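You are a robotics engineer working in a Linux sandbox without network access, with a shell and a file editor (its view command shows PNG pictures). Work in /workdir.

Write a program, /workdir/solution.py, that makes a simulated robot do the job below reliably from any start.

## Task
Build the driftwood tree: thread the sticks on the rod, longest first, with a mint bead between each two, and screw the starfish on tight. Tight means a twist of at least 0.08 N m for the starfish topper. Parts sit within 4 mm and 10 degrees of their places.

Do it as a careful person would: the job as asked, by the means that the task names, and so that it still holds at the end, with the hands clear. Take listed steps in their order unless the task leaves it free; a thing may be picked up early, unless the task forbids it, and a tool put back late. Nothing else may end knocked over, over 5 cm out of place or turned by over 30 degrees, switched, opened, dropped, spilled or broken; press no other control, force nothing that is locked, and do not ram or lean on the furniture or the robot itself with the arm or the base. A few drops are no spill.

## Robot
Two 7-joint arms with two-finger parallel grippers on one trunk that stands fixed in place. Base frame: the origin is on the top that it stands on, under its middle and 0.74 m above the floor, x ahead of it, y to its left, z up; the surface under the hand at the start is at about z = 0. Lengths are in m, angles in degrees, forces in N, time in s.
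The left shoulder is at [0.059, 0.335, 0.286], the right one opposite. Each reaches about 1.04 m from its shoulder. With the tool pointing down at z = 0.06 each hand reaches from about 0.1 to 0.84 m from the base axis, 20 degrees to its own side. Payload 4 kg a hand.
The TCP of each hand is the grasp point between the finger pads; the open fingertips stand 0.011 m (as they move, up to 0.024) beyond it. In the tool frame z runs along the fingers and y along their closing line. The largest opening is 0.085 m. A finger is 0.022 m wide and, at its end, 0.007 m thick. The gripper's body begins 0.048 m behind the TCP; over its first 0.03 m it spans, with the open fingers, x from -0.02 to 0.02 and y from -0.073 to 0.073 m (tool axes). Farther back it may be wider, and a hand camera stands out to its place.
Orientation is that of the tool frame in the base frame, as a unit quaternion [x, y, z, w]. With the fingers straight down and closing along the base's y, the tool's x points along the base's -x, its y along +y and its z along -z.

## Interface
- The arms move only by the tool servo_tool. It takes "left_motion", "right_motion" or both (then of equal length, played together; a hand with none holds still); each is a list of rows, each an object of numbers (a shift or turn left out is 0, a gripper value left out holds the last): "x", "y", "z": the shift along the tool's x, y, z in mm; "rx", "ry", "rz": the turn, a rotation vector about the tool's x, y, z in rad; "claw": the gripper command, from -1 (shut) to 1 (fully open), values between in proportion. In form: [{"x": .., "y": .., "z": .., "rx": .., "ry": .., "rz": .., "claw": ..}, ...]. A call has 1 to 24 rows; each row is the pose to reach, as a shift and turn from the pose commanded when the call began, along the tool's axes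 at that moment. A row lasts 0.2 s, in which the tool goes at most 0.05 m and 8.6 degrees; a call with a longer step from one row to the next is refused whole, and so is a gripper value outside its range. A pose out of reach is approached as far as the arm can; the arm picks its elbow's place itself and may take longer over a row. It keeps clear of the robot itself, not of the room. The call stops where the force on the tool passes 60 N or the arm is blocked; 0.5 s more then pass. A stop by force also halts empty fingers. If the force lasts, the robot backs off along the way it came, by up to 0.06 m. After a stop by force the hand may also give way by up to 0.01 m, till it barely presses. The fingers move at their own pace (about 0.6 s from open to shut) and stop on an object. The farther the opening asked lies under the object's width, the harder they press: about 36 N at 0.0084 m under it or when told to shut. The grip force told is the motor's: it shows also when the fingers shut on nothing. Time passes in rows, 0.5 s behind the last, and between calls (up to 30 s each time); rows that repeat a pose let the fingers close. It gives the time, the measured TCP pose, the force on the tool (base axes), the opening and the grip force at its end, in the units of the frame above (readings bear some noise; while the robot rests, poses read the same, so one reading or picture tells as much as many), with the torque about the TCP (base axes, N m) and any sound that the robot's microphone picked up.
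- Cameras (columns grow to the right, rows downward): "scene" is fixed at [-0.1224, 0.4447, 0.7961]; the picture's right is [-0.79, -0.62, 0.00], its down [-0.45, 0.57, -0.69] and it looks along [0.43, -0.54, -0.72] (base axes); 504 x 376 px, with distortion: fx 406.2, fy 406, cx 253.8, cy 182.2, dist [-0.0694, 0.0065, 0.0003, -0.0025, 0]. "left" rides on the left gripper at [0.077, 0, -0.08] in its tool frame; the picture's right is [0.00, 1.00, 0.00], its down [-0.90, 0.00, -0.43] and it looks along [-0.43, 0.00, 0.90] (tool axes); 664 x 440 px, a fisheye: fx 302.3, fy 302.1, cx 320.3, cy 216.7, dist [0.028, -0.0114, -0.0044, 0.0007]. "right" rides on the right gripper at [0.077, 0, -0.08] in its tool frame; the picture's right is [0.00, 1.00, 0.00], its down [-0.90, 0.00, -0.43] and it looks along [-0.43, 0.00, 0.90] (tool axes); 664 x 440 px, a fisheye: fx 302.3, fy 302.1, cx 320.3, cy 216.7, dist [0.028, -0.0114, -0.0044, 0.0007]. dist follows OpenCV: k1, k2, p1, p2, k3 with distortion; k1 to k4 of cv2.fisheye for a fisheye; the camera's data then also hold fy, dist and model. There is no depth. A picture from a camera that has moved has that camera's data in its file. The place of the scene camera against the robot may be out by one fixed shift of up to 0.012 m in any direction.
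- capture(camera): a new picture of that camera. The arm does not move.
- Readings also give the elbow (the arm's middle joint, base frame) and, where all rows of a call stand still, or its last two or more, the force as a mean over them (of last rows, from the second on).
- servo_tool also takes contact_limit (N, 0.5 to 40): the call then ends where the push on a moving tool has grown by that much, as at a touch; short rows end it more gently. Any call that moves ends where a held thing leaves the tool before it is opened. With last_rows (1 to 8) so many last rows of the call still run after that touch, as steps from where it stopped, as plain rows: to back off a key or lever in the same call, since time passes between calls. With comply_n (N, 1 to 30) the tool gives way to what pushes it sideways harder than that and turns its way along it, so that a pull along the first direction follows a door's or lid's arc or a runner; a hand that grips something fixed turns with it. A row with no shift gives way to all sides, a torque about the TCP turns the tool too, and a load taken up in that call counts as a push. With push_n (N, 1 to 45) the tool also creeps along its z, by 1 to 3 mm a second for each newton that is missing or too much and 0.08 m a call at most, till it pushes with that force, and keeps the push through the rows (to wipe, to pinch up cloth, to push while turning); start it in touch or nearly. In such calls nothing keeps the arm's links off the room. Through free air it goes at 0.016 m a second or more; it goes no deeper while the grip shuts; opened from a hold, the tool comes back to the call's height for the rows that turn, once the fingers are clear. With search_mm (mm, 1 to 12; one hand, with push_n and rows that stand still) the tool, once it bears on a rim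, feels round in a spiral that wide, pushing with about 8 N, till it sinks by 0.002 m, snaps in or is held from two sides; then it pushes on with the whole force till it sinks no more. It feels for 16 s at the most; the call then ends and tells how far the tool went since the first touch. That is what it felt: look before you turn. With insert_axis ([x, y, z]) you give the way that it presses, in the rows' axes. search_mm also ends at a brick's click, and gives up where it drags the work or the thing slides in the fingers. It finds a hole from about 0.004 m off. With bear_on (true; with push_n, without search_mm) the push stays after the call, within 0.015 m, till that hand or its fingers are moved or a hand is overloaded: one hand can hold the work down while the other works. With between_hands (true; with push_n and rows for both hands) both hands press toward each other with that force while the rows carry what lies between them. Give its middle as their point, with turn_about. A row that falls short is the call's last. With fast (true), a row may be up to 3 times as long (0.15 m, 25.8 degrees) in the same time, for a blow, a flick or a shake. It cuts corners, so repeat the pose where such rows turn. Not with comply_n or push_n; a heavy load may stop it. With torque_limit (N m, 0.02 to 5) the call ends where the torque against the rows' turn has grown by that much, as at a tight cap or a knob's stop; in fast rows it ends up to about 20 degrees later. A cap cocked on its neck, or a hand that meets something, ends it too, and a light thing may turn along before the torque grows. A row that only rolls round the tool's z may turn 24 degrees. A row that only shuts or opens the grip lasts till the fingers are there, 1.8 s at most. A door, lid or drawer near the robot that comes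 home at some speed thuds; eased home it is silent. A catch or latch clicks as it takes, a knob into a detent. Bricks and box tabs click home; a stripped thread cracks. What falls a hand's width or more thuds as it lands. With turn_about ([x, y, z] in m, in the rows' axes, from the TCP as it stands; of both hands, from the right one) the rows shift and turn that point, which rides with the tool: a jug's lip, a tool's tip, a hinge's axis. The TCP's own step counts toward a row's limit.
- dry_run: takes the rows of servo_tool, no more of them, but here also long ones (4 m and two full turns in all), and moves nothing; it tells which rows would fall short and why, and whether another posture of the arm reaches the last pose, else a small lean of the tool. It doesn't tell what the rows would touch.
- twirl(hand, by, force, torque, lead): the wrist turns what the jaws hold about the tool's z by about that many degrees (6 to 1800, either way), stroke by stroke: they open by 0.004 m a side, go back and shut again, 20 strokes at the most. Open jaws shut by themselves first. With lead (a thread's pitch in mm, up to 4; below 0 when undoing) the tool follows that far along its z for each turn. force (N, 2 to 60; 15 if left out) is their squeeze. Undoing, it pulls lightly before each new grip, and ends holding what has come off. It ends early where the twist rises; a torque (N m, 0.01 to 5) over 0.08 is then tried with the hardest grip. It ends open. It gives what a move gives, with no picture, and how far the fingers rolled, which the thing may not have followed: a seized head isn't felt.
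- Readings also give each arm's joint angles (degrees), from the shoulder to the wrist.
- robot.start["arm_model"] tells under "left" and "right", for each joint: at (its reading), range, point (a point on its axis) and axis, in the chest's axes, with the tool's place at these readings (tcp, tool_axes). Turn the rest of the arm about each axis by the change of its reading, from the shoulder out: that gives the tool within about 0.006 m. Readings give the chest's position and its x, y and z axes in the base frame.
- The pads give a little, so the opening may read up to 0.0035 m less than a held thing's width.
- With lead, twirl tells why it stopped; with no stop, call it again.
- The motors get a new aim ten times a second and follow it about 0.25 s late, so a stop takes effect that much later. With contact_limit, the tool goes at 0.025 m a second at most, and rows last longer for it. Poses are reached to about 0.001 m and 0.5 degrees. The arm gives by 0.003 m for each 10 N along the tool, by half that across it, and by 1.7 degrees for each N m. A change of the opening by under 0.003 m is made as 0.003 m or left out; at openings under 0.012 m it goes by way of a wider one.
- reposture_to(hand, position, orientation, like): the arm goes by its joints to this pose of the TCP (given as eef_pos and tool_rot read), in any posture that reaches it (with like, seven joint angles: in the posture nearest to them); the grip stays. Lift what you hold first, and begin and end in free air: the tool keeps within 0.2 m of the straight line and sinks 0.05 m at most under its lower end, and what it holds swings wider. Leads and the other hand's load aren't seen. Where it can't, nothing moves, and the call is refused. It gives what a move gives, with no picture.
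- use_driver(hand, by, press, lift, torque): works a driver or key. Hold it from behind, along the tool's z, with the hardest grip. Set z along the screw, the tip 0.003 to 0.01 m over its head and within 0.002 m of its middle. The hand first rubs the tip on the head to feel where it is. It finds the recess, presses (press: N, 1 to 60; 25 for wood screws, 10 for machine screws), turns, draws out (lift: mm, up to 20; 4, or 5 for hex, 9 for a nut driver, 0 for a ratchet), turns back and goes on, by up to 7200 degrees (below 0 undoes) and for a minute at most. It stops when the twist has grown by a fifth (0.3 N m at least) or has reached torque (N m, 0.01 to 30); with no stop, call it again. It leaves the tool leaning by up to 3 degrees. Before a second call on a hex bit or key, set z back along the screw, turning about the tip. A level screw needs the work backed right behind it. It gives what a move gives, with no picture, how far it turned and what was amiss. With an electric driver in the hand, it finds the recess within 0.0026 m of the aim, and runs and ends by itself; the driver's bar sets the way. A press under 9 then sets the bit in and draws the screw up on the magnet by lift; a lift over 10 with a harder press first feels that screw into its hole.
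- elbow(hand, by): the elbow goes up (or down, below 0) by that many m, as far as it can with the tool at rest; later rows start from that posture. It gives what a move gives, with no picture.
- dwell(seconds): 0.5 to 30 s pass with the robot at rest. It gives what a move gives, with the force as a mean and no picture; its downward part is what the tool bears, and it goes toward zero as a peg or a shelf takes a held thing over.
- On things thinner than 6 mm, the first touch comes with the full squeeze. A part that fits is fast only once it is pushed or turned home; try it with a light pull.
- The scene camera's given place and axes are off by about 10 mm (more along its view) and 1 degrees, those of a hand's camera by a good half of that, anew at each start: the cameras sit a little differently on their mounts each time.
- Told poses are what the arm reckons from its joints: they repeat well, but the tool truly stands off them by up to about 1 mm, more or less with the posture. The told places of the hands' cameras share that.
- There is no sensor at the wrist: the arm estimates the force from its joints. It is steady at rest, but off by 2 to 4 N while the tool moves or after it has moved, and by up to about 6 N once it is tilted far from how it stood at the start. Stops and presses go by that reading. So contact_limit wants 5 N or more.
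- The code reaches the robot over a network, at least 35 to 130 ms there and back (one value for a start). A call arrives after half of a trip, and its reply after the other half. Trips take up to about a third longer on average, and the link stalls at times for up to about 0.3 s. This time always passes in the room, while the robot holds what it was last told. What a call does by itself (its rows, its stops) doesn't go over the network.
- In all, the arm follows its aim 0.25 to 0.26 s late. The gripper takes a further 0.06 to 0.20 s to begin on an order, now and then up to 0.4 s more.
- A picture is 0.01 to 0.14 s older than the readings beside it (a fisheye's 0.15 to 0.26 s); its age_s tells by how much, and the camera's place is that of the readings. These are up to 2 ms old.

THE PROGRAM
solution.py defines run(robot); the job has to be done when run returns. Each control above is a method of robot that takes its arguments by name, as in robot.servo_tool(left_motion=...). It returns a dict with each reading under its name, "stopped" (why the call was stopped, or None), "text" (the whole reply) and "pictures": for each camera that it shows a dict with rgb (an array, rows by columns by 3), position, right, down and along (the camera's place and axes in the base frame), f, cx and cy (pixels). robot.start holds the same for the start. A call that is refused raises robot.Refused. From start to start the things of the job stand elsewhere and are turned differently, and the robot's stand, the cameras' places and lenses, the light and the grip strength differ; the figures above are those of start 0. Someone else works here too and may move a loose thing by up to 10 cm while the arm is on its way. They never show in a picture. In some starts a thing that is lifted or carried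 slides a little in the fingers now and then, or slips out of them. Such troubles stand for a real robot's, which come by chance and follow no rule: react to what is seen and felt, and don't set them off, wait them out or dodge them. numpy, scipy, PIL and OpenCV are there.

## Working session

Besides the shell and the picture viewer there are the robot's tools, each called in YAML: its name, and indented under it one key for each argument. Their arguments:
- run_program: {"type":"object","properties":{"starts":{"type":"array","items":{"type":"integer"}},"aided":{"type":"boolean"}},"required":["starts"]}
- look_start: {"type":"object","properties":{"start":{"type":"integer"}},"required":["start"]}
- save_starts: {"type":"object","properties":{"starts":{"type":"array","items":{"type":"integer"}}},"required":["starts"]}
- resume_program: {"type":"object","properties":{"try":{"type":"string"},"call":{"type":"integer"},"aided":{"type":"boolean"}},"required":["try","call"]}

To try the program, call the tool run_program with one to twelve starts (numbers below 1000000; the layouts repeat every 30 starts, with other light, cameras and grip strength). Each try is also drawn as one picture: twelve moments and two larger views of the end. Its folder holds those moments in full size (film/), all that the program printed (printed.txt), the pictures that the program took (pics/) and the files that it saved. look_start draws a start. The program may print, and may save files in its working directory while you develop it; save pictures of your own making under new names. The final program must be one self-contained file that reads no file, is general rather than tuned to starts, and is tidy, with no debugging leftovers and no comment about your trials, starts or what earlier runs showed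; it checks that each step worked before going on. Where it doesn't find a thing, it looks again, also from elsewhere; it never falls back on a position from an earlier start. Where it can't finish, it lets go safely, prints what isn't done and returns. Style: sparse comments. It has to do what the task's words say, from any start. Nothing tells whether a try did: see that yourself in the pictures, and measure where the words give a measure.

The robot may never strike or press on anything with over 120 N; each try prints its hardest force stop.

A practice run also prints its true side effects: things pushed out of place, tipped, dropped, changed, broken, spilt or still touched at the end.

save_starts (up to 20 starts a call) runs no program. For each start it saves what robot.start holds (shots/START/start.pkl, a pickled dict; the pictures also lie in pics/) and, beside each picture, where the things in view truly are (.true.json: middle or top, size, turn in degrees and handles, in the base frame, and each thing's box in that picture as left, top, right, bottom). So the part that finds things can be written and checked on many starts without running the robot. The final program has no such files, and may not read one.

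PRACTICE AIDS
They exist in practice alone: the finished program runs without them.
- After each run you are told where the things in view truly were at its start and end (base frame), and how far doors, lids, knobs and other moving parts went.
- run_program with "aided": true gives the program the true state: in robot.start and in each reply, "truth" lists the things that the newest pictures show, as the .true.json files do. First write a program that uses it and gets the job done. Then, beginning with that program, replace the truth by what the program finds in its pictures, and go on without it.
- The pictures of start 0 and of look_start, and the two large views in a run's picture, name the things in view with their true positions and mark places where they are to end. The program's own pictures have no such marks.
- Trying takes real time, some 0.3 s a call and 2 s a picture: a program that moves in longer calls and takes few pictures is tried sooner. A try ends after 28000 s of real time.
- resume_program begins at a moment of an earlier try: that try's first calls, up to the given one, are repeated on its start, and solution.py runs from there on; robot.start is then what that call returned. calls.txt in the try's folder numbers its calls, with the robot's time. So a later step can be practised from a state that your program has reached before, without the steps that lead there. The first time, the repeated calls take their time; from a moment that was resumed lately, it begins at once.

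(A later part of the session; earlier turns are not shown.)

View /workdir/runs/022_start88/film.png

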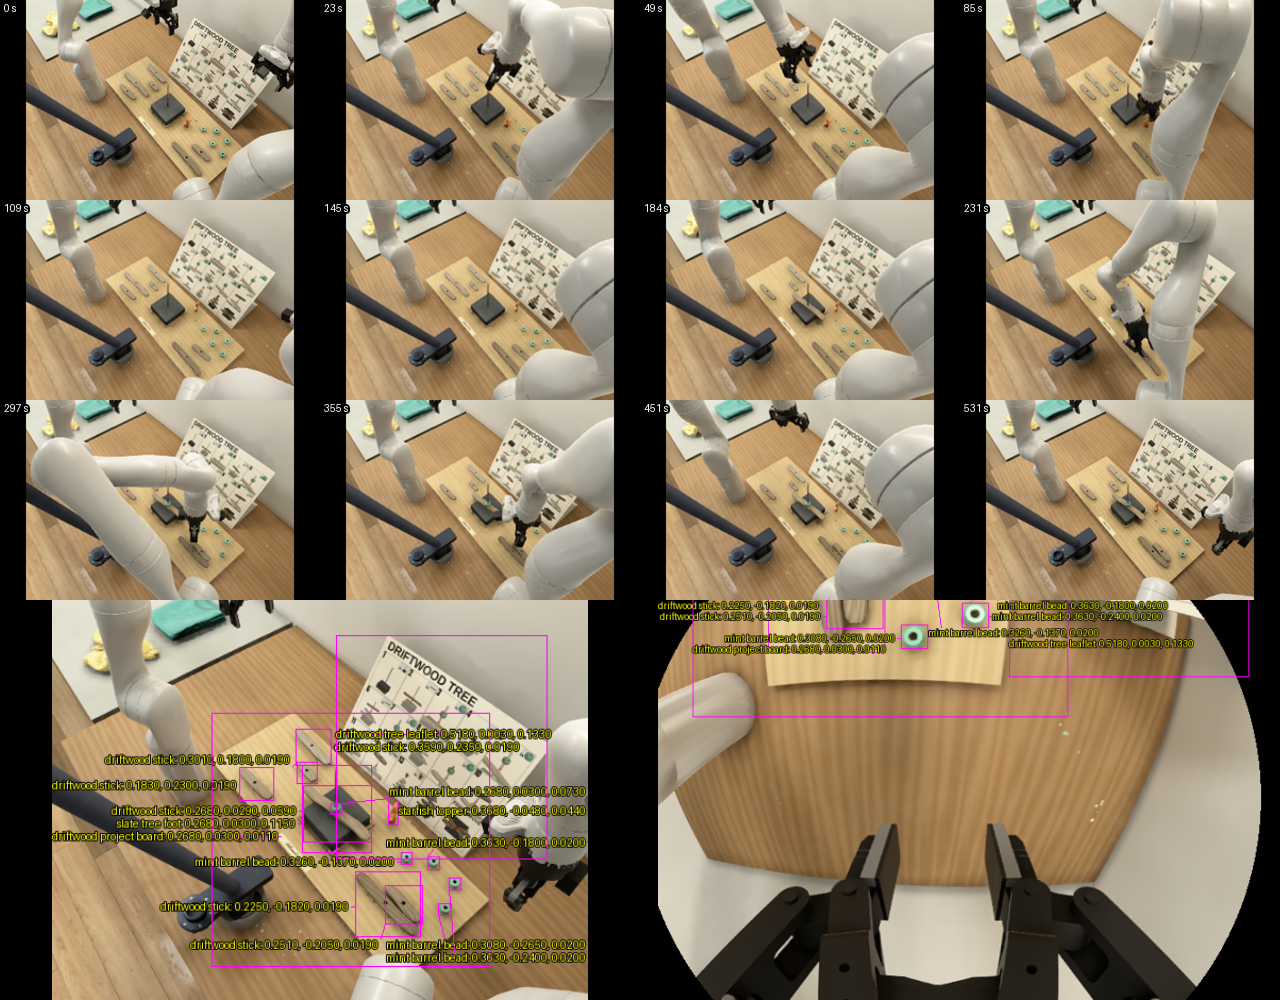

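```bash
cd /workdir && ls && cat mk.sh && wc -l src/* && cat src/a_geom.py
```

```text
__pycache__
dev
mk.sh
pics
runs
shots
solution.py
src
src_v1
start0
view
#!/bin/bash
cd /workdir
cat src/a_geom.py src/b_see.py src/c_arm.py src/d_bench.py src/e_job.py > solution.py
[ "$1" = final ] || cat src/z_debug.py >> solution.py
python3 -m py_compile solution.py && wc -l solution.py
  151 src/a_geom.py
  501 src/b_see.py
  119 src/c_arm.py
  138 src/d_bench.py
  541 src/e_job.py
   83 src/z_debug.py
 1533 total
"""Builds the driftwood tree: sticks and beads onto the rod, then the starfish."""
import contextlib
import functools
import itertools
import time
from dataclasses import dataclass, replace

import cv2
import numpy as np
from scipy.optimize import least_squares
from scipy.spatial.transform import Rotation

# The kit, in metres. FAN is each stick's turn in the leaflet's view from above.
BOARD_SIZE, BOARD_TOP = (0.26, 0.68), 0.012
FOOT_SIZE, FOOT_TOP, ROD_TOP = 0.11, 0.052, 0.218
STICK_LENGTHS = (0.190, 0.165, 0.140, 0.115, 0.090, 0.065)
STICK_WIDTH, STICK_HEIGHT = 0.025, 0.013
BEAD_WIDTH, BEAD_HEIGHT = 0.022, 0.016
BEAD_SIZE = (BEAD_WIDTH, BEAD_WIDTH, BEAD_HEIGHT)
HOLE, STUD, PITCH = 0.008, 0.0105, 0.001  # STUD is the length of the rod's thinner, threaded end
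STAR_SIZE = (0.054, 0.016, 0.064)
STAR_HUB = np.array([0, 0, 0.0036])
STAR_ARMS = np.array([[np.sin(a), 0, np.cos(a)] for a in np.radians(range(0, 360, 72))])
STAR_TIPS = STAR_HUB + 0.027 * STAR_ARMS
PEG_AT, PEG_TOP = np.array([0.06, -0.115]), 0.02
LEAFLET_LEAN = 27
FAN = (8, -24, 20, -10, 28, -6)

# The robot. A pose is x, y, z of the TCP, then yaw (the heading from the camera
# to the fingers), lean (above 0 the camera is low) and roll, in degrees.
SIDES = {"left": 1, "right": -1}
UPPER_ARM, FOREARM, HAND = 0.4208, 0.3143, 0.3095
PAD_HALF, SLACK, HOVER = 0.011, 0.014, 0.07
CAMERA_AT = np.array([0.077, 0.0, -0.08])
REACH = np.array([1, 1, 1, 0.003, 0.004, 0.004])  # about how far the hand sweeps per unit of a pose
CAMERA_AXES = Rotation.from_euler("xyz", [-25.5, 0, 90], degrees=True).as_matrix()
UP = np.array([0.0, 0.0, 1.0])
FINGERS_DOWN = np.diag([-1.0, 1.0, -1.0])
STROKE_ENDS = {"left": 30, "right": 135}  # the yaw at which a half turn of the starfish ends
TIGHT = 0.45  # N m; the arm's own estimate wavers by up to 0.3 while it turns
TRIES = 8


class Trouble(Exception):
    """A step did not work."""


def wrap(angle, period=360.0):
    return (angle + period / 2) % period - period / 2


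def unit(v):
    return v / np.linalg.norm(v, axis=-1, keepdims=True)


def heading(yaw):
    return np.array([np.cos(np.radians(yaw)), np.sin(np.radians(yaw)), 0.0])


def bearing(v):
    return float(np.degrees(np.arctan2(v[1], v[0])))


def turned(yaw, pitch=0.0, roll=0.0):
    return Rotation.from_euler("ZYX", [yaw, pitch, roll], degrees=True).as_matrix()


def tool_axes(pose):
    angles = np.asarray(pose, float)[..., 3:] * [1, -1, 1]
    return Rotation.from_euler("ZYX", angles, degrees=True).as_matrix() @ FINGERS_DOWN


def pose_from(position, axes):
    angles = Rotation.from_matrix(axes @ FINGERS_DOWN).as_euler("ZYX", degrees=True)
    return np.r_[position, angles * [1, -1, 1]]


def pose_with(tool_point, place, yaw, lean, roll=0.0):
    """The pose that brings a point of the tool to a place."""
    pose = np.r_[place, yaw, lean, roll].astype(float)
    pose[:3] -= tool_axes(pose) @ tool_point
    return pose


def shifted(pose, by):
    return np.r_[pose[:3] + by, pose[3:]]


def finger_tip(width):
    return np.sqrt(0.057 ** 2 - (width / 2 - 0.006) ** 2) - 0.033


def hand_balls(width):
    """Balls (x, y, z, radius) that cover the hand, in the tool frame."""
    half, tip = 500 * width, 1000 * finger_tip(width)
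    balls = [(-43, 0, -104, 25), (86, -9, -103, 20), (86, 9, -103, 20), (55, 0, -112, 14)]
    balls += [(58, y, -155, 28) for y in (-22, 22)]
    balls += [(0, y, z, 22) for y in (-28, 0, 28) for z in (-68, -90)]
    balls += [(0, 0, z, 47) for z in (-130, -170, -215, -260, -310)]
    for s in (1, -1):
        balls += [(x, s * (half + 3.5), tip - 3.5, 4) for x in (-8, 0, 8)]
        balls += [(x, s * (half + 7), tip - back, 7.5) for x in (-5, 5) for back in (12, 23, 35)]
        for x in (-7, 7):
            balls += [(x, s * (half + 12), tip - 49, 10), (x, s * (half + 25), tip - 52, 10),
                      (x, s * (38 + 0.55 * half), tip - 70, 11), (x, s * (53 + 0.25 * half), -70, 12)]
    return np.array(balls) / 1000


def shoulder_of(side):
    return np.array([0.06, 0.33 * side, 0.2858])


def arm_posture(side, poses):
    """Elbow, wrist and joint angles for each pose, with the elbow up."""
    axes = tool_axes(poses)
    shoulder = shoulder_of(side)
    wrist = poses[:, :3] - HAND * axes[:, :, 2]
    span = np.linalg.norm(wrist - shoulder, axis=1, keepdims=True)
    out = (wrist - shoulder) / span
    hinge = unit(np.cross(UP, out))
    along = np.minimum((UPPER_ARM ** 2 - FOREARM ** 2 + span ** 2) / (2 * span * UPPER_ARM), 1)
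    upper = along * out + np.sqrt(1 - along ** 2) * np.cross(out, hinge)
    elbow = shoulder + UPPER_ARM * upper
    fore = unit(wrist - elbow)
    t = np.stack([np.cross(hinge, fore), hinge, fore], 1) @ axes
    joints = [-side * np.arctan2(out[:, 1], out[:, 0]),
              np.arctan2((upper * np.cross(hinge, UP)).sum(1), upper[:, 2]),
              np.zeros(len(poses)),
              np.arccos(np.clip((upper * fore).sum(1), -1, 1)),
              side * np.arctan2(t[:, 1, 2], t[:, 0, 2]),
              np.arccos(np.clip(t[:, 2, 2], -1, 1)),
              side * np.arctan2(-t[:, 2, 1], t[:, 2, 0])]
    return elbow, wrist, np.degrees(joints).T


def joint_room(joints):
    """How far postures are from the ends of a comfortable range, in degrees."""
    j = abs(joints.T)
    return np.min([88 - j[0], 3 * (141 - j[3]), j[3] - 35, 155 - j[4], 2 * (j[5] - 10), 114 - j[5], 135 - j[6]], 0)


def box_gaps(balls, boxes):
    """The least gap between each set of balls (sets, balls, 4) and the boxes (centre, axes, size)."""
    gaps = np.full(len(balls), np.inf)
    for centre, axes, size in boxes:
        over = abs((balls[..., :3] - centre) @ axes) - np.asarray(size) / 2
        gap = np.linalg.norm(np.maximum(over, 0), axis=-1) + np.minimum(over.max(-1), 0)
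        gaps = np.minimum(gaps, (gap - balls[..., 3]).min(-1))
    return gaps
```

```bash
cd /workdir && cat src/b_see.py
```

```text
@dataclass(eq=False)
class Part:
    """A part's box: x runs along it, z along its hole. It is sure when seen to rest upright on the ground."""
    kind: str
    centre: np.ndarray
    axes: np.ndarray
    size: tuple
    sure: bool = True

    @property
    def box(self):
        return self.centre, self.axes, self.size

    @property
    def yaw(self):
        return bearing(self.axes[:, 0])

    @property
    def upright(self):
        return abs(self.axes[2, 2]) > 0.97

    @property
    def top(self):
        return self.centre + self.axes[:, 2] * self.size[2] / 2

    @property
    def bottom(self):
        return self.centre - self.axes[:, 2] * self.size[2] / 2

    @property
    def tips(self):
        return self.centre + STAR_TIPS @ self.axes.T if self.kind == "starfish" else []

    @property
    def balls(self):
        radius = max(self.size[1:]) / 2
        reach = max(0.0, self.size[0] / 2 - radius)
        spots = np.linspace(-reach, reach, 1 + int(np.ceil(reach / 0.008)))
        return np.array([[*(self.centre + s * self.axes[:, 0]), radius] for s in spots])

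    def in_tool(self, pose):
        axes = tool_axes(pose)
        return replace(self, centre=axes.T @ (self.centre - pose[:3]), axes=axes.T @ self.axes)

    def in_room(self, pose):
        axes = tool_axes(pose)
        return replace(self, centre=pose[:3] + axes @ self.centre, axes=axes @ self.axes)

    def carrier(self, centre, axes):
        """For a part in the tool frame, the hand's pose that gives it this centre and these axes."""
        tool = axes @ self.axes.T
        return pose_from(centre - tool @ self.centre, tool)


class View:
    """A hand camera's picture. The arm's measured mount corrects the camera's told place."""

    def __init__(self, picture, arm):
        self.picture, self.arm = picture, arm
        self.width = arm.width
        self.told = np.array([picture["right"], picture["down"], picture["along"]], float).T
        tool = self.told @ CAMERA_AXES.T
        self.pose = pose_from(np.array(picture["position"]) - tool @ CAMERA_AT, tool)
        rgb = np.array(picture["rgb"], np.float32)
        rgb[..., 0] += 4 * np.clip(rgb[..., 0] - 247, 0, None)  # clipped red was brighter still
        smooth = np.log(cv2.GaussianBlur(rgb, (0, 0), 0.8) + 4)
        # Brightness, redness and blueness, all as logarithms.
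        self.tones = np.dstack([np.log(rgb.mean(2) + 12), smooth[..., 0] - smooth[..., 1], smooth[..., 2] - smooth[..., 1]])

    @property
    def origin(self):
        return np.array(self.picture["position"]) + self.told @ self.arm.mount[:3]

    @property
    def axes(self):
        return self.told @ Rotation.from_rotvec(self.arm.mount[3:]).as_matrix()

    def stretch(self, angle):
        return 1 + sum(k * angle ** (2 * i + 2) for i, k in enumerate(self.picture["dist"]))

    def pixels(self, points):
        p = self.picture
        c = (points - self.origin) @ self.axes
        radius = np.hypot(c[..., :1], c[..., 1:2]) + 1e-12
        angle = np.minimum(np.arctan2(radius, c[..., 2:]), 1.4)
        return [p["cx"], p["cy"]] + c[..., :2] / radius * angle * self.stretch(angle) * [p["f"], p["fy"]]

    def rays(self, pixels):
        p = self.picture
        flat = (pixels - np.array([p["cx"], p["cy"]])) / [p["f"], p["fy"]]
        angle = radius = np.linalg.norm(flat, axis=-1, keepdims=True) + 1e-12
        for _ in range(6):
            angle = radius / self.stretch(angle)
        return np.concatenate([np.sin(angle) * flat / radius, np.cos(angle)], -1) @ self.axes.T

    def on_level(self, point, z):
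        """Where the line of sight through a point meets a height."""
        ray = point - self.origin
        return self.origin + ray * (z - self.origin[2]) / ray[2]

    def sample(self, image, points, outside=0.0):
        uv = self.pixels(points).astype(np.float32)
        return cv2.remap(image, uv[..., 0], uv[..., 1], cv2.INTER_LINEAR, borderValue=outside)

    def unhidden(self):
        """1 where the picture shows the room, 0 on the fingers and outside the lens."""
        p = self.picture
        mask = np.zeros(self.tones.shape[:2], np.float32)
        cv2.circle(mask, (int(p["cx"]), int(p["cy"])), int(1.08 * p["f"]), 1, -1)
        balls = hand_balls(self.width)
        balls = balls[balls[:, 2] > -0.075]
        centres = self.pose[:3] + balls[:, :3] @ tool_axes(self.pose).T
        radii = p["f"] * (balls[:, 3] + 0.003) / np.linalg.norm(centres - self.origin, axis=1)
        for (u, v), radius in zip(self.pixels(centres), radii):
            cv2.circle(mask, (int(u), int(v)), int(radius), 0, -1)
        return mask

    def clear_of(self, boxes):
        """Like unhidden, but also 0 where the picture shows one of the boxes."""
        rows, cols = self.unhidden.shape
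        rays = self.rays(np.dstack(np.meshgrid(np.arange(0.5, cols, 2), np.arange(0.5, rows, 2))))
        clear = np.ones(rays.shape[:2], np.float32)
        for centre, axes, size in boxes:
            ends = [((centre - self.origin) @ axes + way * np.array(size) / 2) / (rays @ axes + 1e-12) for way in (1, -1)]
            clear *= np.minimum(*ends).max(-1).clip(0) > np.maximum(*ends).min(-1)
        return self.unhidden * cv2.resize(clear, (cols, rows))

    def balance(self, middle):
        """Makes the tones relative to the board's."""
        points = grid([*middle, BOARD_TOP], BOARD_SIZE[0] / 2 - 0.015, BOARD_SIZE[1] / 2 - 0.015, 0.004)
        shown = self.sample(self.unhidden, points) > 0.99
        shown &= abs(points[..., :2] - middle).max(-1) > FOOT_SIZE / 2 + 0.015
        tones = self.sample(self.tones, points)[shown]
        if len(tones) > 200:
            yellow = tones[:, 1] + tones[:, 2]
            self.arm.board_tone = np.median(tones[abs(yellow - np.percentile(yellow, 30)) < 0.05], 0)
        self.tones = self.tones - self.arm.board_tone.astype(np.float32)
        return self


def grid(centre, half_x, half_y, step, axes=np.eye(3)):
    """Points of a plane; x runs along the columns."""
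    x, y = (np.arange(-round(half / step), round(half / step) + 1) * step for half in (half_x, half_y))
    return np.asarray(centre) + x[None, :, None] * axes[:, 0] + y[:, None, None] * axes[:, 1]


def summit(score, points, at=None):
    """The point of a grid where a score peaks, between the cells."""
    row, col = at or np.array(np.unravel_index(score[1:-1, 1:-1].argmax(), score[1:-1, 1:-1].shape)) + 1
    point = points[row, col].copy()
    for r, c in ((1, 0), (0, 1)):
        before, peak, after = score[row - r, col - c], score[row, col], score[row + r, col + c]
        offset = (after - before) / (2 * max(2 * peak - before - after, 1e-9))
        point += np.clip(offset, -1, 1) * (points[row + r, col + c] - points[row, col])
    return point, float(score[row, col])


def disc_contrast(image, radius):
    """How much darker than its rim a disc (radius in cells) is, everywhere."""
    reach = int(1.5 * radius) + 1
    far = np.hypot(*np.mgrid[-reach:reach + 1, -reach:reach + 1]) / radius
    used = (far > 0.4) & (far < 1.5)
    kernel = np.clip((far - 1) / 0.15, -1, 1)
    kernel = (kernel - kernel[used].mean()) * used
    return cv2.filter2D(image, -1, 2 * kernel / abs(kernel).sum())


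def find_foot(view):
    """The middle of the slate's top: a square, darker and bluer than what lies on its four sides."""
    step = 0.002
    points = grid([0.35, 0, FOOT_TOP], 0.28, 0.4, step)
    tones = view.sample(view.tones, points)
    shown = view.sample(view.unhidden, points)
    side = round(FOOT_SIZE / step)

    def contrast(image):
        sides = [np.roll(cv2.blur(image, size), way * (side // 2 + 10), axis)
                 for axis, size in enumerate(((side, 19), (19, side))) for way in (1, -1)]
        return np.clip(cv2.blur(image, (side, side)) - np.max(sides, 0), 0, None)

    score = np.sqrt(contrast(tones[..., 2]) * contrast(-tones[..., 0])) * (cv2.blur(shown, (side + 10,) * 2) > 0.99)
    centre, sureness = summit(score, points)
    if sureness < 0.2:
        return None
    for yaw in (0, 90):
        edges = []
        for way in (turned(yaw), turned(yaw + 180)):
            strip = grid(centre + way[:, 0] * FOOT_SIZE / 2, 0.014, 0.03, 0.00025, way)
            profile = view.sample(view.tones, strip).mean(0) @ [1, 0, -1]
            rise = np.convolve(np.gradient(profile), np.hanning(9), "same")
            weight = np.clip(rise - rise.max() / 2, 0, None)
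            # Where the camera sees a side wall, that edge is not the top's.
            if (view.origin - centre) @ way[:, 0] < FOOT_SIZE / 2:
                edges.append(weight @ strip.mean(0) / weight.sum() - way[:, 0] * FOOT_SIZE / 2)
        centre = np.mean(edges, 0)
    return centre


def find_rod_tip(view, near):
    step = 0.0002
    points = grid([*near, ROD_TOP], 0.008, 0.008, step)
    score = -disc_contrast(view.sample(view.tones, points)[..., 0], 0.0028 / step)
    return summit(score[25:-25, 25:-25], points[25:-25, 25:-25])


def ramp(value, low, high):
    return np.clip((value - low) / (high - low), 0, 1)


def likeness(kind, tones):
    """How much tones look like a kind of part, or like the starfish's brass socket."""
    light, red, blue = np.moveaxis(tones, -1, 0)
    if kind == "stick":
        colour = ramp(blue, 0.02, 0.08) * ramp(blue, 0.26, 0.2) * ramp(red, -0.17, -0.11) * ramp(red, 0.08, 0.04)
    elif kind == "bead":
        colour = ramp(1.5 * red + blue, -0.08, -0.22) * ramp(blue, 0, 0.06)
    elif kind == "starfish":
        colour = ramp(red, 0.13, 0.3)
    else:
        colour = ramp(red + blue, -0.08, -0.3) * ramp(blue, -0.1, -0.25)
    return colour * ramp(light, -1.6, -1.3)


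def find_holes(view, centre, half_x, half_y, z=BOARD_TOP + STICK_HEIGHT):
    """Dark round spots on a level, each with whether mint lies round it."""
    step = 0.0005
    points = grid([*centre, z], half_x + 0.01, half_y + 0.01, step)
    tones = view.sample(view.tones, points)
    shown = view.sample(view.unhidden, points) > 0.99
    score = disc_contrast(tones[..., 0], HOLE / 2 / step)
    peaks = (score == cv2.dilate(score, np.ones((21, 21)))) & (score > 0.15)
    turns = np.linspace(0, 2 * np.pi, 16, endpoint=False)
    ring = np.round(0.0065 / step * np.array([np.sin(turns), np.cos(turns)])).astype(int)
    holes = []
    for row, col in np.argwhere(peaks[20:-20, 20:-20]) + 20:
        rim = tones[row + ring[0], col + ring[1]]
        dark = tones[row - 3:row + 4, col - 3:col + 4, 0].mean()
        light = np.median(rim[:, 0])
        if shown[row + ring[0], col + ring[1]].all() and rim[:, 0].min() - dark > max(0.3, 0.6 * (light - dark)):
            holes.append((summit(score, points, (row, col))[0], bool(np.median(rim[:, 1]) < -0.12)))
    return holes


def hole_near(view, part, reach):
    """A point on the line of sight to a part's hole, even from low down, or None."""
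    step = 0.0004
    sight = unit(view.origin - part.top)
    across = unit(np.cross(part.axes[:, 2], sight))
    squash = max(sight @ part.axes[:, 2], 0.3)
    points = grid(part.top, 0.014, reach / squash + 0.008, step, np.c_[across, np.cross(sight, across) * squash])
    light = view.sample(view.tones, points)[..., 0]
    soft = cv2.blur(light, (5, 5))
    rim = np.min([np.roll(soft, np.round(16 * heading(a)[:2]).astype(int), (0, 1)) for a in range(0, 360, 45)], 0)
    score = disc_contrast(light, HOLE / 2 / step) * (cv2.dilate(rim - soft, np.ones((7, 7))) > 0.15)
    point, contrast = summit(score[18:-18, 18:-18], points[18:-18, 18:-18])
    return point if contrast > 0.15 else None


def still_there(view, part):
    if part.kind == "stick":
        hole = hole_near(view, part, 0.004)
        return hole is not None and abs(hole - part.top)[2] < 0.002
    tones = view.sample(view.tones, grid(part.centre + 0.003 * part.axes[:, 2], 0.005, 0.005, 0.001))
    return likeness(part.kind, tones).mean() > 0.4


def adjust(arm, sightings, heights):
    """Fits the camera's mount and some points of known height to sightings (view, point's index, pixel)."""
    def misses(x):
        arm.mount = x[:6] / 1000
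        points = x[6:].reshape(-1, 3) / 1000
        seen = [view.pixels(points[[k for v, k, _ in sightings if v is view]]) for view in views]
        return np.r_[(np.concatenate(seen) - wanted).ravel(), x[:6] / 25, (points[:, 2] - heights) * 500]

    views = list(dict.fromkeys(view for view, _, _ in sightings))
    wanted = np.array([v.pixels(point) for view in views for v, _, point in sightings if v is view])
    guess = [np.mean([point for _, i, point in sightings if i == k], 0) for k in range(len(heights))]
    fit = least_squares(misses, 1000 * np.r_[arm.mount, np.ravel(guess)], loss="soft_l1", f_scale=0.4)
    error = float(np.median(abs(misses(fit.x)[:wanted.size])))
    return fit.x[6:].reshape(-1, 3) / 1000, error


def calibrate(arm, views):
    """Measures the camera's mount and the rod's place from views over the rod and over the parts."""
    def feet():
        found = [(view, 0, find_foot(view)) for view in views]
        return [s for s in found if s[2] is not None and abs(s[2] - s[0].origin)[:2].max() < FOOT_SIZE / 2]

    if len(feet()) < 3:
        raise Trouble(f"the {arm.name} camera does not show the slate foot")
    points, error = adjust(arm, feet(), [FOOT_TOP])
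    for reach in (0.018, 0.006):
        sightings, points = feet(), [np.r_[points[0, :2], FOOT_TOP]]
        for view in views:
            for hole, mint in find_holes(view, points[0][:2], BOARD_SIZE[0] / 2 - 0.01, BOARD_SIZE[1] / 2):
                hole = view.on_level(hole, BOARD_TOP + (BEAD_HEIGHT if mint else STICK_HEIGHT))
                if unit(view.origin - hole)[2] < 0.74:
                    continue
                apart = np.linalg.norm(np.array(points) - hole, axis=1)
                if apart.min() > reach:
                    points.append(hole)
                sightings.append((view, int(apart.argmin()) if apart.min() <= reach else len(apart), hole))
        points, error = adjust(arm, sightings, np.array(points)[:, 2])
    tips = [find_rod_tip(view, points[0, :2]) for view, index, _ in sightings if index == 0]
    tips = [tip[:2] for tip, sureness in tips if sureness > 0.05]
    if error > 1 or not tips:
        raise Trouble(f"the {arm.name} camera's views of the rod do not agree")
    arm.rod = np.mean(tips + [points[0, :2]], 0)


def fit_stick(view, centre, length=None):
    """The stick that lies round a point, or None."""
    step = 0.002
    wood = np.where(view.unhidden > 0, likeness("stick", view.tones), np.float32("nan"))

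    def ridge(yaw, half):
        strip = view.sample(wood, grid(centre, half, 0.024, step, turned(yaw)), np.nan)
        middle = strip[9:16].mean(0)
        return strip, middle - strip[:3].mean(0), middle - strip[-3:].mean(0)

    def strength(yaw, half):
        _, left, right = ridge(yaw, half)
        return np.nansum(np.fmin(left, right)) / len(left)

    yaw = max(range(0, 180, 4), key=lambda a: strength(a, 0.05))
    height = strength(yaw, 0.026)
    if height < 0.35:
        return None
    along, across = np.arange(-55, 56) * step, np.arange(-10, 11) * step
    for _ in range(3):
        strip, left, right = ridge(yaw, along[-1])
        rise = np.fmax(left, right) - height / 2
        ends = []
        for run in (rise[55:], rise[55::-1]):
            end = np.nancumsum(run).argmax()
            if end < 52 and np.isfinite(run[end:end + 3]).all():
                ends.append((end + 0.5) * step)
        whole = len(ends) == 2 and np.ptp(ends) < 0.014
        measured = length or (sum(ends) if whole else 2 * min(ends, default=0.06))
        weight = np.clip((strip[2:-2] - strip[9:16].mean(0)) / height + 0.75, 0, 0.5)
        used = (abs(along) < measured / 2 - 0.005) & (abs(along) > 0.008) & (weight.sum(0) > 1)
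        if used.sum() > 8:
            line = np.polyfit(np.r_[along[used], 0], np.r_[across @ weight[:, used] / weight[:, used].sum(0), 0], 1)
            yaw += np.degrees(np.arctan(line[0]))
    size = min(STICK_LENGTHS, key=lambda size: abs(size - measured))
    return Part("stick", centre, turned(yaw), (size, STICK_WIDTH, STICK_HEIGHT), sure=whole)


def flat_parts(view, middle, centre, half_x, half_y, length=None):
    """The sticks and beads in an area that lie with their holes up."""
    parts = []
    for hole, mint in find_holes(view, centre, half_x, half_y):
        ground = ground_under(hole, middle)
        if mint:
            centre = view.on_level(hole, ground + BEAD_HEIGHT) - UP * BEAD_HEIGHT / 2
            parts.append(Part("bead", centre, np.eye(3), BEAD_SIZE))
        else:
            parts.append(fit_stick(view, view.on_level(hole, ground + STICK_HEIGHT) - UP * STICK_HEIGHT / 2, length))
    return [part for part in parts if part]


def ground_under(point, middle):
    off = abs(point[:2] - middle)
    if off.max() < FOOT_SIZE / 2:
        return FOOT_TOP
    return BOARD_TOP if (off < np.array(BOARD_SIZE) / 2).all() else 0.0


def find_leaflet(views, middle):
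    """The box of the leaflet, from its white lower edge on the table behind the board."""
    points = grid([middle[0] + 0.175, middle[1], 0], 0.04, 0.36, 0.001)[::5]
    edge = []
    for view in views:
        white = view.sample(view.tones, points)[..., 2] > 0.1
        shown = view.sample(view.unhidden, points).min(1) > 0.99
        first = np.cumsum(0.5 - white, axis=1).argmax(1)
        edge += [points[row, first[row]] for row in np.flatnonzero(shown & (first < white.shape[1] - 10))]
    if len(edge) < 40:
        raise Trouble("the leaflet is not in view")
    x, y = np.array(edge)[:, :2].T
    lines = itertools.product(np.arange(-0.1, 0.1, 0.004), np.arange(x.min(), x.max(), 0.001))
    on = max((abs(x - x0 - slope * (y - middle[1])) < 0.002 for slope, x0 in lines), key=np.sum)
    line = np.polyfit(y[on], x[on], 1)
    low, high = np.percentile(y[on], (0.5, 99.5))
    axes = turned(-np.degrees(np.arctan(line[0])), LEAFLET_LEAN)
    foot = np.array([np.polyval(line, (low + high) / 2), (low + high) / 2, 0])
    return foot + axes @ [0.02, 0, 0.15], axes, (0.04, high - low + 0.03, 0.3)


def filling(part):
    """Balls that fill a part round its middle, and which of them are brass."""
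    if part.kind == "stick":
        end = 500 * part.size[0] - 6
        balls = [(x, y, 0, 6.5) for x in np.linspace(-end, end, int(end / 3)) for y in (-5, 5)]
    elif part.kind == "bead":
        balls = [(*(out * heading(a)[:2]), z, radius) for a in range(0, 360, 30)
                 for out, z, radius in ((3, 0, 8), (6.2, 4.5, 3.5), (6.2, -4.5, 3.5))]
    else:
        balls = [(*(1000 * STAR_HUB + s * arm), min(7.0, 1.5 + 0.26 * (27 - s)))
                 for arm in STAR_ARMS for s in (3, 7, 11, 14, 17, 19.5, 22, 24, 25.5, 27)]
    socket = [(*(4.3 * heading(a)[:2]), z, 3) for a in range(0, 360, 45) for z in (-29, -25.5, -22, -18.5, -15)]
    filled = np.array(balls + socket * (part.kind == "starfish")) / 1000
    return filled, np.arange(len(filled)) >= len(balls)


def sight_of(part, view, clear):
    """Rays round a part; for each, whether it is clear, and how much the picture is like the part and like brass."""
    half = max(part.size) / 2 + 0.014
    points = grid(part.centre, half, half, half / 46, np.linalg.svd([part.centre - view.origin])[2][::-1].T)
    tones = view.sample(view.tones, points)
    shown = view.sample(clear, points) > 0.99
    brass = likeness("socket", tones) * shown * (part.kind == "starfish")
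    return view.origin, unit(points - view.origin), shown, np.maximum(likeness(part.kind, tones) * shown, brass), brass


def fit_outline(part, sights, placing, guesses):
    """The part placed so that its outline fits the sights best, and the share of it that doesn't fit.

    placing maps a list of numbers to a centre and axes.
    """
    balls, socket = filling(part)

    def gaps(x, origin, rays):
        centre, axes = placing(x)
        to = centre + balls[:, :3] @ axes.T - origin
        return np.sqrt(abs((to ** 2).sum(1) - (rays @ to.T) ** 2)) - balls[:, 3]

    def misses(x, samples, soft):
        out = []
        for origin, rays, alike, brass in samples:
            gap = gaps(x, origin, rays)
            out += [0.5 - 0.5 * np.tanh(gap.min(1) / soft) - alike,
                    brass * (0.5 + 0.5 * np.tanh(gap[:, socket].min(1, initial=1) / soft))]
        return np.concatenate(out)

    rough = [(origin, rays[::3, ::3][shown[::3, ::3]], *(cv2.blur(m, (5, 5))[::3, ::3][shown[::3, ::3]] for m in masks))
             for origin, rays, shown, *masks in sights]
    soft = 0.001 + max(part.size) / 40
    fits = [least_squares(misses, guess, args=(rough, soft), method="lm", ftol=1e-3) for guess in guesses]
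    x = min(fits, key=lambda fit: fit.cost).x
    fine = []
    for origin, rays, shown, alike, brass in sights:
        used = shown & (gaps(x, origin, rays).min(-1) < np.where(alike > 0.5, 0.012, 0.004))
        fine.append((origin, rays[used], alike[used], brass[used]))
    area = sum(alike.sum() for _, _, alike, _ in fine)
    if area < 20:
        return part, np.inf
    best = least_squares(misses, x, args=(fine, soft / 3), method="lm", ftol=1e-4)
    centre, axes = placing(best.x)
    return replace(part, centre=centre, axes=axes), 2 * best.cost / area


def spot(part, looks, middle, leaflet):
    """Roughly where the looks (view, mask) agree on a part's colour and size, or None."""
    step = 0.004
    images = [np.dstack([likeness(part.kind, view.tones) * clear, clear]) for view, clear in looks]
    cells = grid([0, 0, 0], part.size[0] / 2 + 0.024, part.size[0] / 2 + 0.024, step)
    kernels = {}
    for yaw in range(0, 180, 10):
        over = (abs(cells @ turned(yaw)) - np.array(part.size) / 2)[..., :2].max(-1)
        inside, rim = over < 0, (over > 0.006) & (over < 0.02)
        kernels[yaw] = inside / inside.sum() - rim / rim.sum()
    options = []
    for z in np.arange(0.008, 0.12 if part.kind == "stick" else 0.08, 0.008):
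        points = grid([*middle, z], 0.3, 0.6, step)
        alike, shown = np.moveaxis(sum(view.sample(image, points) for (view, _), image in zip(looks, images)), -1, 0)
        depth, aside, _ = np.moveaxis((points - leaflet[0]) @ leaflet[1], -1, 0)
        free = (depth < -leaflet[2][0] / 2 - 0.004) | (abs(aside) > leaflet[2][1] / 2)
        solid = ramp(alike / np.maximum(shown, 2), 0.5, 0.85) * free
        options += [(*summit(cv2.filter2D(solid, -1, kernel), points), yaw) for yaw, kernel in kernels.items()]
    centre, score, yaw = max(options, key=lambda option: option[1])
    return replace(part, centre=centre, axes=turned(yaw), sure=False) if score > 0.12 else None


def outline(part, looks, middle):
    """A roughly known part as it stands or lies, and the share of it that doesn't fit."""
    sights = [sight for sight in (sight_of(part, *look) for look in looks) if sight[3].sum() > 100]
    if len(sights) < 2:
        return part, np.inf
    near = 1000 * part.centre
    turns = {"stick": [(part.yaw, pitch, 0) for pitch in (-20, 0, 20)],
             "bead": [(yaw, 0, 80) for yaw in range(0, 180, 45)],
             "starfish": [(yaw, 0, 70) for yaw in range(0, 360, 45)]}[part.kind]
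    found, misfit = fit_outline(replace(part, sure=False), sights, lambda x: (x[:3] / 1000, turned(*x[3:])),
                                [[*near, *turn] for turn in turns])
    if part.kind == "bead":
        across = unit(np.cross(found.axes[:, 2], UP))
        found.axes = np.c_[across, np.cross(found.axes[:, 2], across), found.axes[:, 2]]
    if part.kind == "starfish":
        grounds = {ground_under(part.centre + 0.017 * heading(a), middle) for a in range(45, 360, 90)}
        standing, miss = min((fit_outline(replace(part, sure=True), sights,
                                          lambda x, z=ground + part.size[2] / 2: (np.r_[x[:2] / 1000, z], turned(x[2])),
                                          [[*near[:2], yaw] for yaw in range(0, 180, 45)]) for ground in grounds),
                             key=lambda fit: fit[1])
        if miss < 1.3 * misfit or found.axes[2, 2] > 0.97:
            found, misfit = standing, miss
    TRACE("fit", None, found, misfit)
    return found, misfit
```

```bash
cd /workdir && cat src/c_arm.py src/d_bench.py
```

```text
class Link:
    """The robot and its newest readings."""

    def __init__(self, robot):
        self.robot = robot
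        self.state = robot.start

    def call(self, control, **arguments):
        try:
            self.state = getattr(self.robot, control)(**arguments)
        except self.robot.Refused as refusal:
            raise Trouble(f"{control} was refused: {refusal}") from refusal
        return self.state


def steps(start, goal, stride, swing=6.5):
    """Poses from start (left out) to goal, at most a stride and a swing apart."""
    change = goal - start
    count = int(max(1, np.ceil(np.linalg.norm(change[:3]) / stride), np.ceil(np.linalg.norm(change[3:]) / swing)))
    return start + change * np.arange(1, count + 1)[:, None] / count


class Arm:
    def __init__(self, link, name):
        self.link, self.name, self.side = link, name, SIDES[name]
        self.mount = np.zeros(6)
        self.board_tone = np.zeros(3)
        self.rod = None
        self.load = None

    def reading(self, key):
        return np.array(self.link.state[f"{self.name}_{key}"], float)

    @property
    def pose(self):
        return pose_from(self.reading("eef_pos"), Rotation.from_quat(self.reading("tool_rot")).as_matrix())

    @property
    def width(self):
        return float(self.reading("width"))

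    def servo(self, rows, **options):
        """Plays rows and returns why they were stopped, or None."""
        return self.link.call("servo_tool", **{f"{self.name}_motion": rows}, **options)["stopped"]

    def follow(self, poses, **options):
        for batch in np.array_split(poses, -(-len(poses) // 24)):
            here = self.pose
            axes = tool_axes(here)
            shifts = 1000 * (batch[:, :3] - here[:3]) @ axes
            turns = Rotation.from_matrix(axes.T @ tool_axes(batch)).as_rotvec()
            rows = [dict(zip(("x", "y", "z", "rx", "ry", "rz"), row)) for row in np.c_[shifts, turns].tolist()]
            stopped = self.servo(rows, **options)
            if stopped:
                return stopped
        return None

    def line(self, goal, stride=0.03, **options):
        here = self.pose
        return self.follow(steps(here, np.r_[goal[:3], here[3:] + wrap(goal[3:] - here[3:])], stride), **options)

    def lower(self, pose, stages):
        """Goes down to heights over a pose, each with its stride and contact limit. Tells if it was stopped."""
        return any(self.line(shifted(pose, UP * height), stride, contact_limit=limit)
                   for height, stride, limit in stages if self.pose[2] > pose[2] + height)

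    def feel_for_hole(self, reach):
        self.servo([{}] * 3, push_n=5, search_mm=reach, insert_axis=(-UP @ tool_axes(self.pose)).tolist())

    def touch(self, pose, height):
        """Comes down on a pose from a height over it. Returns the hand's z where it is stopped."""
        self.line(shifted(self.pose, UP * max(0, pose[2] + height - self.pose[2])))
        self.line(shifted(pose, UP * height), stride=0.003, contact_limit=8)
        self.lower(pose, [(-0.012, 0.0008, 6)])
        self.check_grip()
        return self.pose[2]

    def screw(self, angle, stride):
        """Turns clockwise about the rod. Tells if the twist stopped it."""
        axis = np.r_[self.rod - self.pose[:2], 0] @ tool_axes(self.pose)
        angles = np.linspace(0, angle, round(angle / stride) + 1)[1:]
        stopped = self.servo([{"rz": np.radians(a), "z": 1000 * PITCH * a / 360} for a in angles],
                             torque_limit=TIGHT, turn_about=axis.tolist())
        if stopped and "torque" not in stopped:
            raise Trouble(f"the {self.name} hand was stopped: {stopped}")
        return bool(stopped)

    @property
    def slipped(self):
        return self.width < 0.008 or "left the tool" in (self.link.state["stopped"] or "")

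    def check_grip(self):
        if self.slipped:
            kind, self.load = self.load.kind, None
            raise Trouble(f"the {kind} slipped out of the fingers")

    def let_go(self):
        self.open(self.width + SLACK)
        self.load = None

    def raise_elbow(self):
        """Undoes the elbow's drift; only for free air."""
        pose = self.pose
        joints = arm_posture(self.side, pose[None])[2][0]
        if abs(self.reading("joint angles") - joints).max() > 20:
            self.link.call("reposture_to", hand=self.name, position=pose[:3].tolist(),
                           orientation=self.reading("tool_rot").tolist(), like=joints.tolist())

    def open(self, width):
        self.servo([{"claw": float(min(1.0, width / 0.0425 - 1))}])

    def shut(self):
        self.servo([{"claw": -1.0}] * 2)

    def look(self):
        time.sleep(0.5)
        return View(self.link.robot.capture(camera=self.name)["pictures"][self.name], self)


def limb_box(a, b, width):
    along = unit(b - a)
    across = unit(np.cross(along, [0.3, 1.0, 0.1]))
    axes = np.c_[along, across, np.cross(along, across)]
    return (a + b) / 2, axes, (np.linalg.norm(b - a) + width, width, width)


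def arm_boxes(arm):
    pose, elbow = arm.pose, arm.reading("elbow")
    axes = tool_axes(pose)
    return [(pose[:3] + axes @ [0, 0, -0.03], axes, (0.04, 0.15, 0.11)),
            (pose[:3] + axes @ [0.025, 0, -0.21], axes, (0.17, 0.11, 0.26)),
            limb_box(elbow, pose[:3] - HAND * axes[:, 2], 0.14), limb_box(elbow, shoulder_of(arm.side), 0.14)]


def block(x, y, size_x, size_y, bottom, top):
    return np.array([x, y, (bottom + top) / 2]), np.eye(3), (size_x, size_y, top - bottom)


def padded(part):
    return part.centre, part.axes, np.add(part.size, [0.008, 0.012, 0.004])


class Bench:
    """What stands where, and the arms' ways between those things."""

    def __init__(self, arms):
        self.arms = arms
        self.middle = None
        self.leaflet = None
        self.loose = []
        self.doubts = []  # places where a part did not lie as it had seemed to
        self.built = 0

    @property
    def places(self):
        """The parts of the finished tree, from the bottom up."""
        parts, seat = [], FOOT_TOP
        for length, fan in zip(STICK_LENGTHS, FAN):
            layers = [("bead", BEAD_SIZE), ("stick", (length, STICK_WIDTH, STICK_HEIGHT))]
            for kind, size in layers if parts else layers[1:]:
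                parts.append(Part(kind, np.r_[self.middle, seat + size[2] / 2], turned(90 + fan), size))
                seat += size[2]
        return parts + [Part("starfish", np.r_[self.middle, ROD_TOP + STAR_SIZE[2] / 2], turned(90), STAR_SIZE)]

    def doubted(self, part):
        return any(np.linalg.norm(place[:2] - part.centre[:2]) < 0.02 for place in self.doubts)

    def board(self):
        return block(*self.middle, *BOARD_SIZE, 0, BOARD_TOP)

    def ground(self):
        return [block(0.3, 0, 3, 3, -0.5, 0), self.board()]

    def tree(self, finished=False):
        layers = self.places[:-1 if finished else self.built]
        return [block(*self.middle, 0.008, 0.008, 0, ROD_TOP)] + [padded(part) for part in layers]

    def foot(self):
        return [block(*self.middle, FOOT_SIZE, FOOT_SIZE, 0, FOOT_TOP),
                block(*self.middle, FOOT_SIZE + 0.014, FOOT_SIZE + 0.014, 0, BOARD_TOP + 0.01)]

    def fixtures(self):
        """The peg on the board, the limits of the work space and the robot's stand."""
        x, y = self.middle
        return [block(*self.middle + PEG_AT, 0.008, 0.008, 0, PEG_TOP),
                block(x + 0.86, y, 1, 3, 0, 2), block(x, y - 1.14, 3, 1, 0, 2),
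                block(0, 0, 0.09, 0.09, 0, 1), block(0, 0, 0.18, 0.12, 0, 0.12),
                block(0.06, 0.33, 0.1, 0.1, 0, 0.3), block(0.06, -0.33, 0.1, 0.1, 0, 0.3)]

    def surroundings(self, *but):
        return [part.box for part in self.loose if part not in but] + [self.leaflet] + self.fixtures()

    def obstacles(self, *but, finished=False):
        return self.foot() + self.tree(finished) + self.surroundings(*but)

    def other(self, arm):
        return self.arms[0] if arm is self.arms[1] else self.arms[1]

    def leeway(self, arm, poses, balls, boxes):
        """For each pose, the gap to the boxes (behind the fingers, also to the ground) and the room in the joints."""
        elbow, wrist, joints = arm_posture(arm.side, poses)
        hand = poses[:, None, :3] + balls[:, :3] @ tool_axes(poses).transpose(0, 2, 1)
        limbs = [elbow + t * (wrist - elbow) for t in (0, 0.25, 0.5, 0.75)] + [(2 * elbow + shoulder_of(arm.side)) / 3]
        centres = np.concatenate([hand, np.stack(limbs, 1)], 1)
        radii = np.broadcast_to(np.r_[balls[:, 3], [0.055] * len(limbs)][:, None], centres.shape[:2] + (1,))
        placed = np.concatenate([centres, radii], 2)
        body = placed[:, np.flatnonzero(balls[:, 2] < -0.06)]
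        return np.minimum(box_gaps(placed, boxes), box_gaps(body, self.ground())), joint_room(joints)

    def route(self, arm, goal):
        """Corners of a clear way from where the hand is to the goal."""
        start = arm.pose
        balls = hand_balls(arm.width)
        if arm.load is not None:
            balls = np.r_[balls, arm.load.balls]
        boxes = self.ground() + self.obstacles() + arm_boxes(self.other(arm))
        gaps, rooms = self.leeway(arm, np.array([start, goal]), balls, boxes)

        def clear(corners):
            poses = np.concatenate([steps(a, b, 0.012, 3.0) for a, b in zip(corners, corners[1:])])
            if joint_room(arm_posture(arm.side, poses)[2]).min() < min(0, rooms.min()) - 1:
                return False
            gone = np.cumsum(np.linalg.norm(np.diff(poses, axis=0, prepend=[start]) * REACH, axis=1))
            wanted = np.minimum(gaps[0] + 0.15 * gone, gaps[1] + 0.15 * (gone[-1] - gone)) - 0.004
            return (self.leeway(arm, poses, balls, boxes)[0] >= np.minimum(wanted, 0.018)).all()

        def length(corners):
            return np.linalg.norm(np.diff(corners, axis=0) * REACH, axis=1).sum()

        turn = wrap(goal[3] - start[3])
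        ends = [np.r_[goal[:3], start[3] + t, goal[4:]] for t in (turn, turn - np.copysign(360, turn))]
        scatter = np.random.default_rng(0)
        for spread in (0, 0.3, 0.6, 1, 1, 1):
            ways = []
            for end in ends:
                ways.append([start, end])
                for lift in (0, 0.03, 0.07) if spread == 0 else scatter.uniform(-0.15, 0.15, 60):
                    height = max(start[2], end[2]) + lift
                    up, over = (shifted(p, UP * max(0, height - p[2])) for p in (start, end))
                    via = (up + over) / 2 + spread * scatter.normal([0.04, 0, 0.06, 0, 0, 0], [0.09, 0.12, 0.08, 25, 22, 0])
                    ways += [[start, up, via, over, end], [start, up, via, end], [start, via, over, end]]
            for way in sorted(ways, key=length):
                if clear(way):
                    return way
        raise Trouble(f"the {arm.name} hand has no clear way")

    def travel(self, arm, goal):
        way = self.route(arm, goal)
        stride = 0.04 if arm.load is None else 0.025
        legs = [steps(a, b, stride) for a, b in zip(way, way[1:]) if not np.allclose(a, b)]
        stopped = arm.follow(np.concatenate(legs + [way[-1:]]))
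        if stopped:
            raise Trouble(f"the {arm.name} hand was stopped: {stopped}")
        if np.linalg.norm(arm.pose[:3] - goal[:3]) > 0.008:
            raise Trouble(f"the {arm.name} hand fell short")
```

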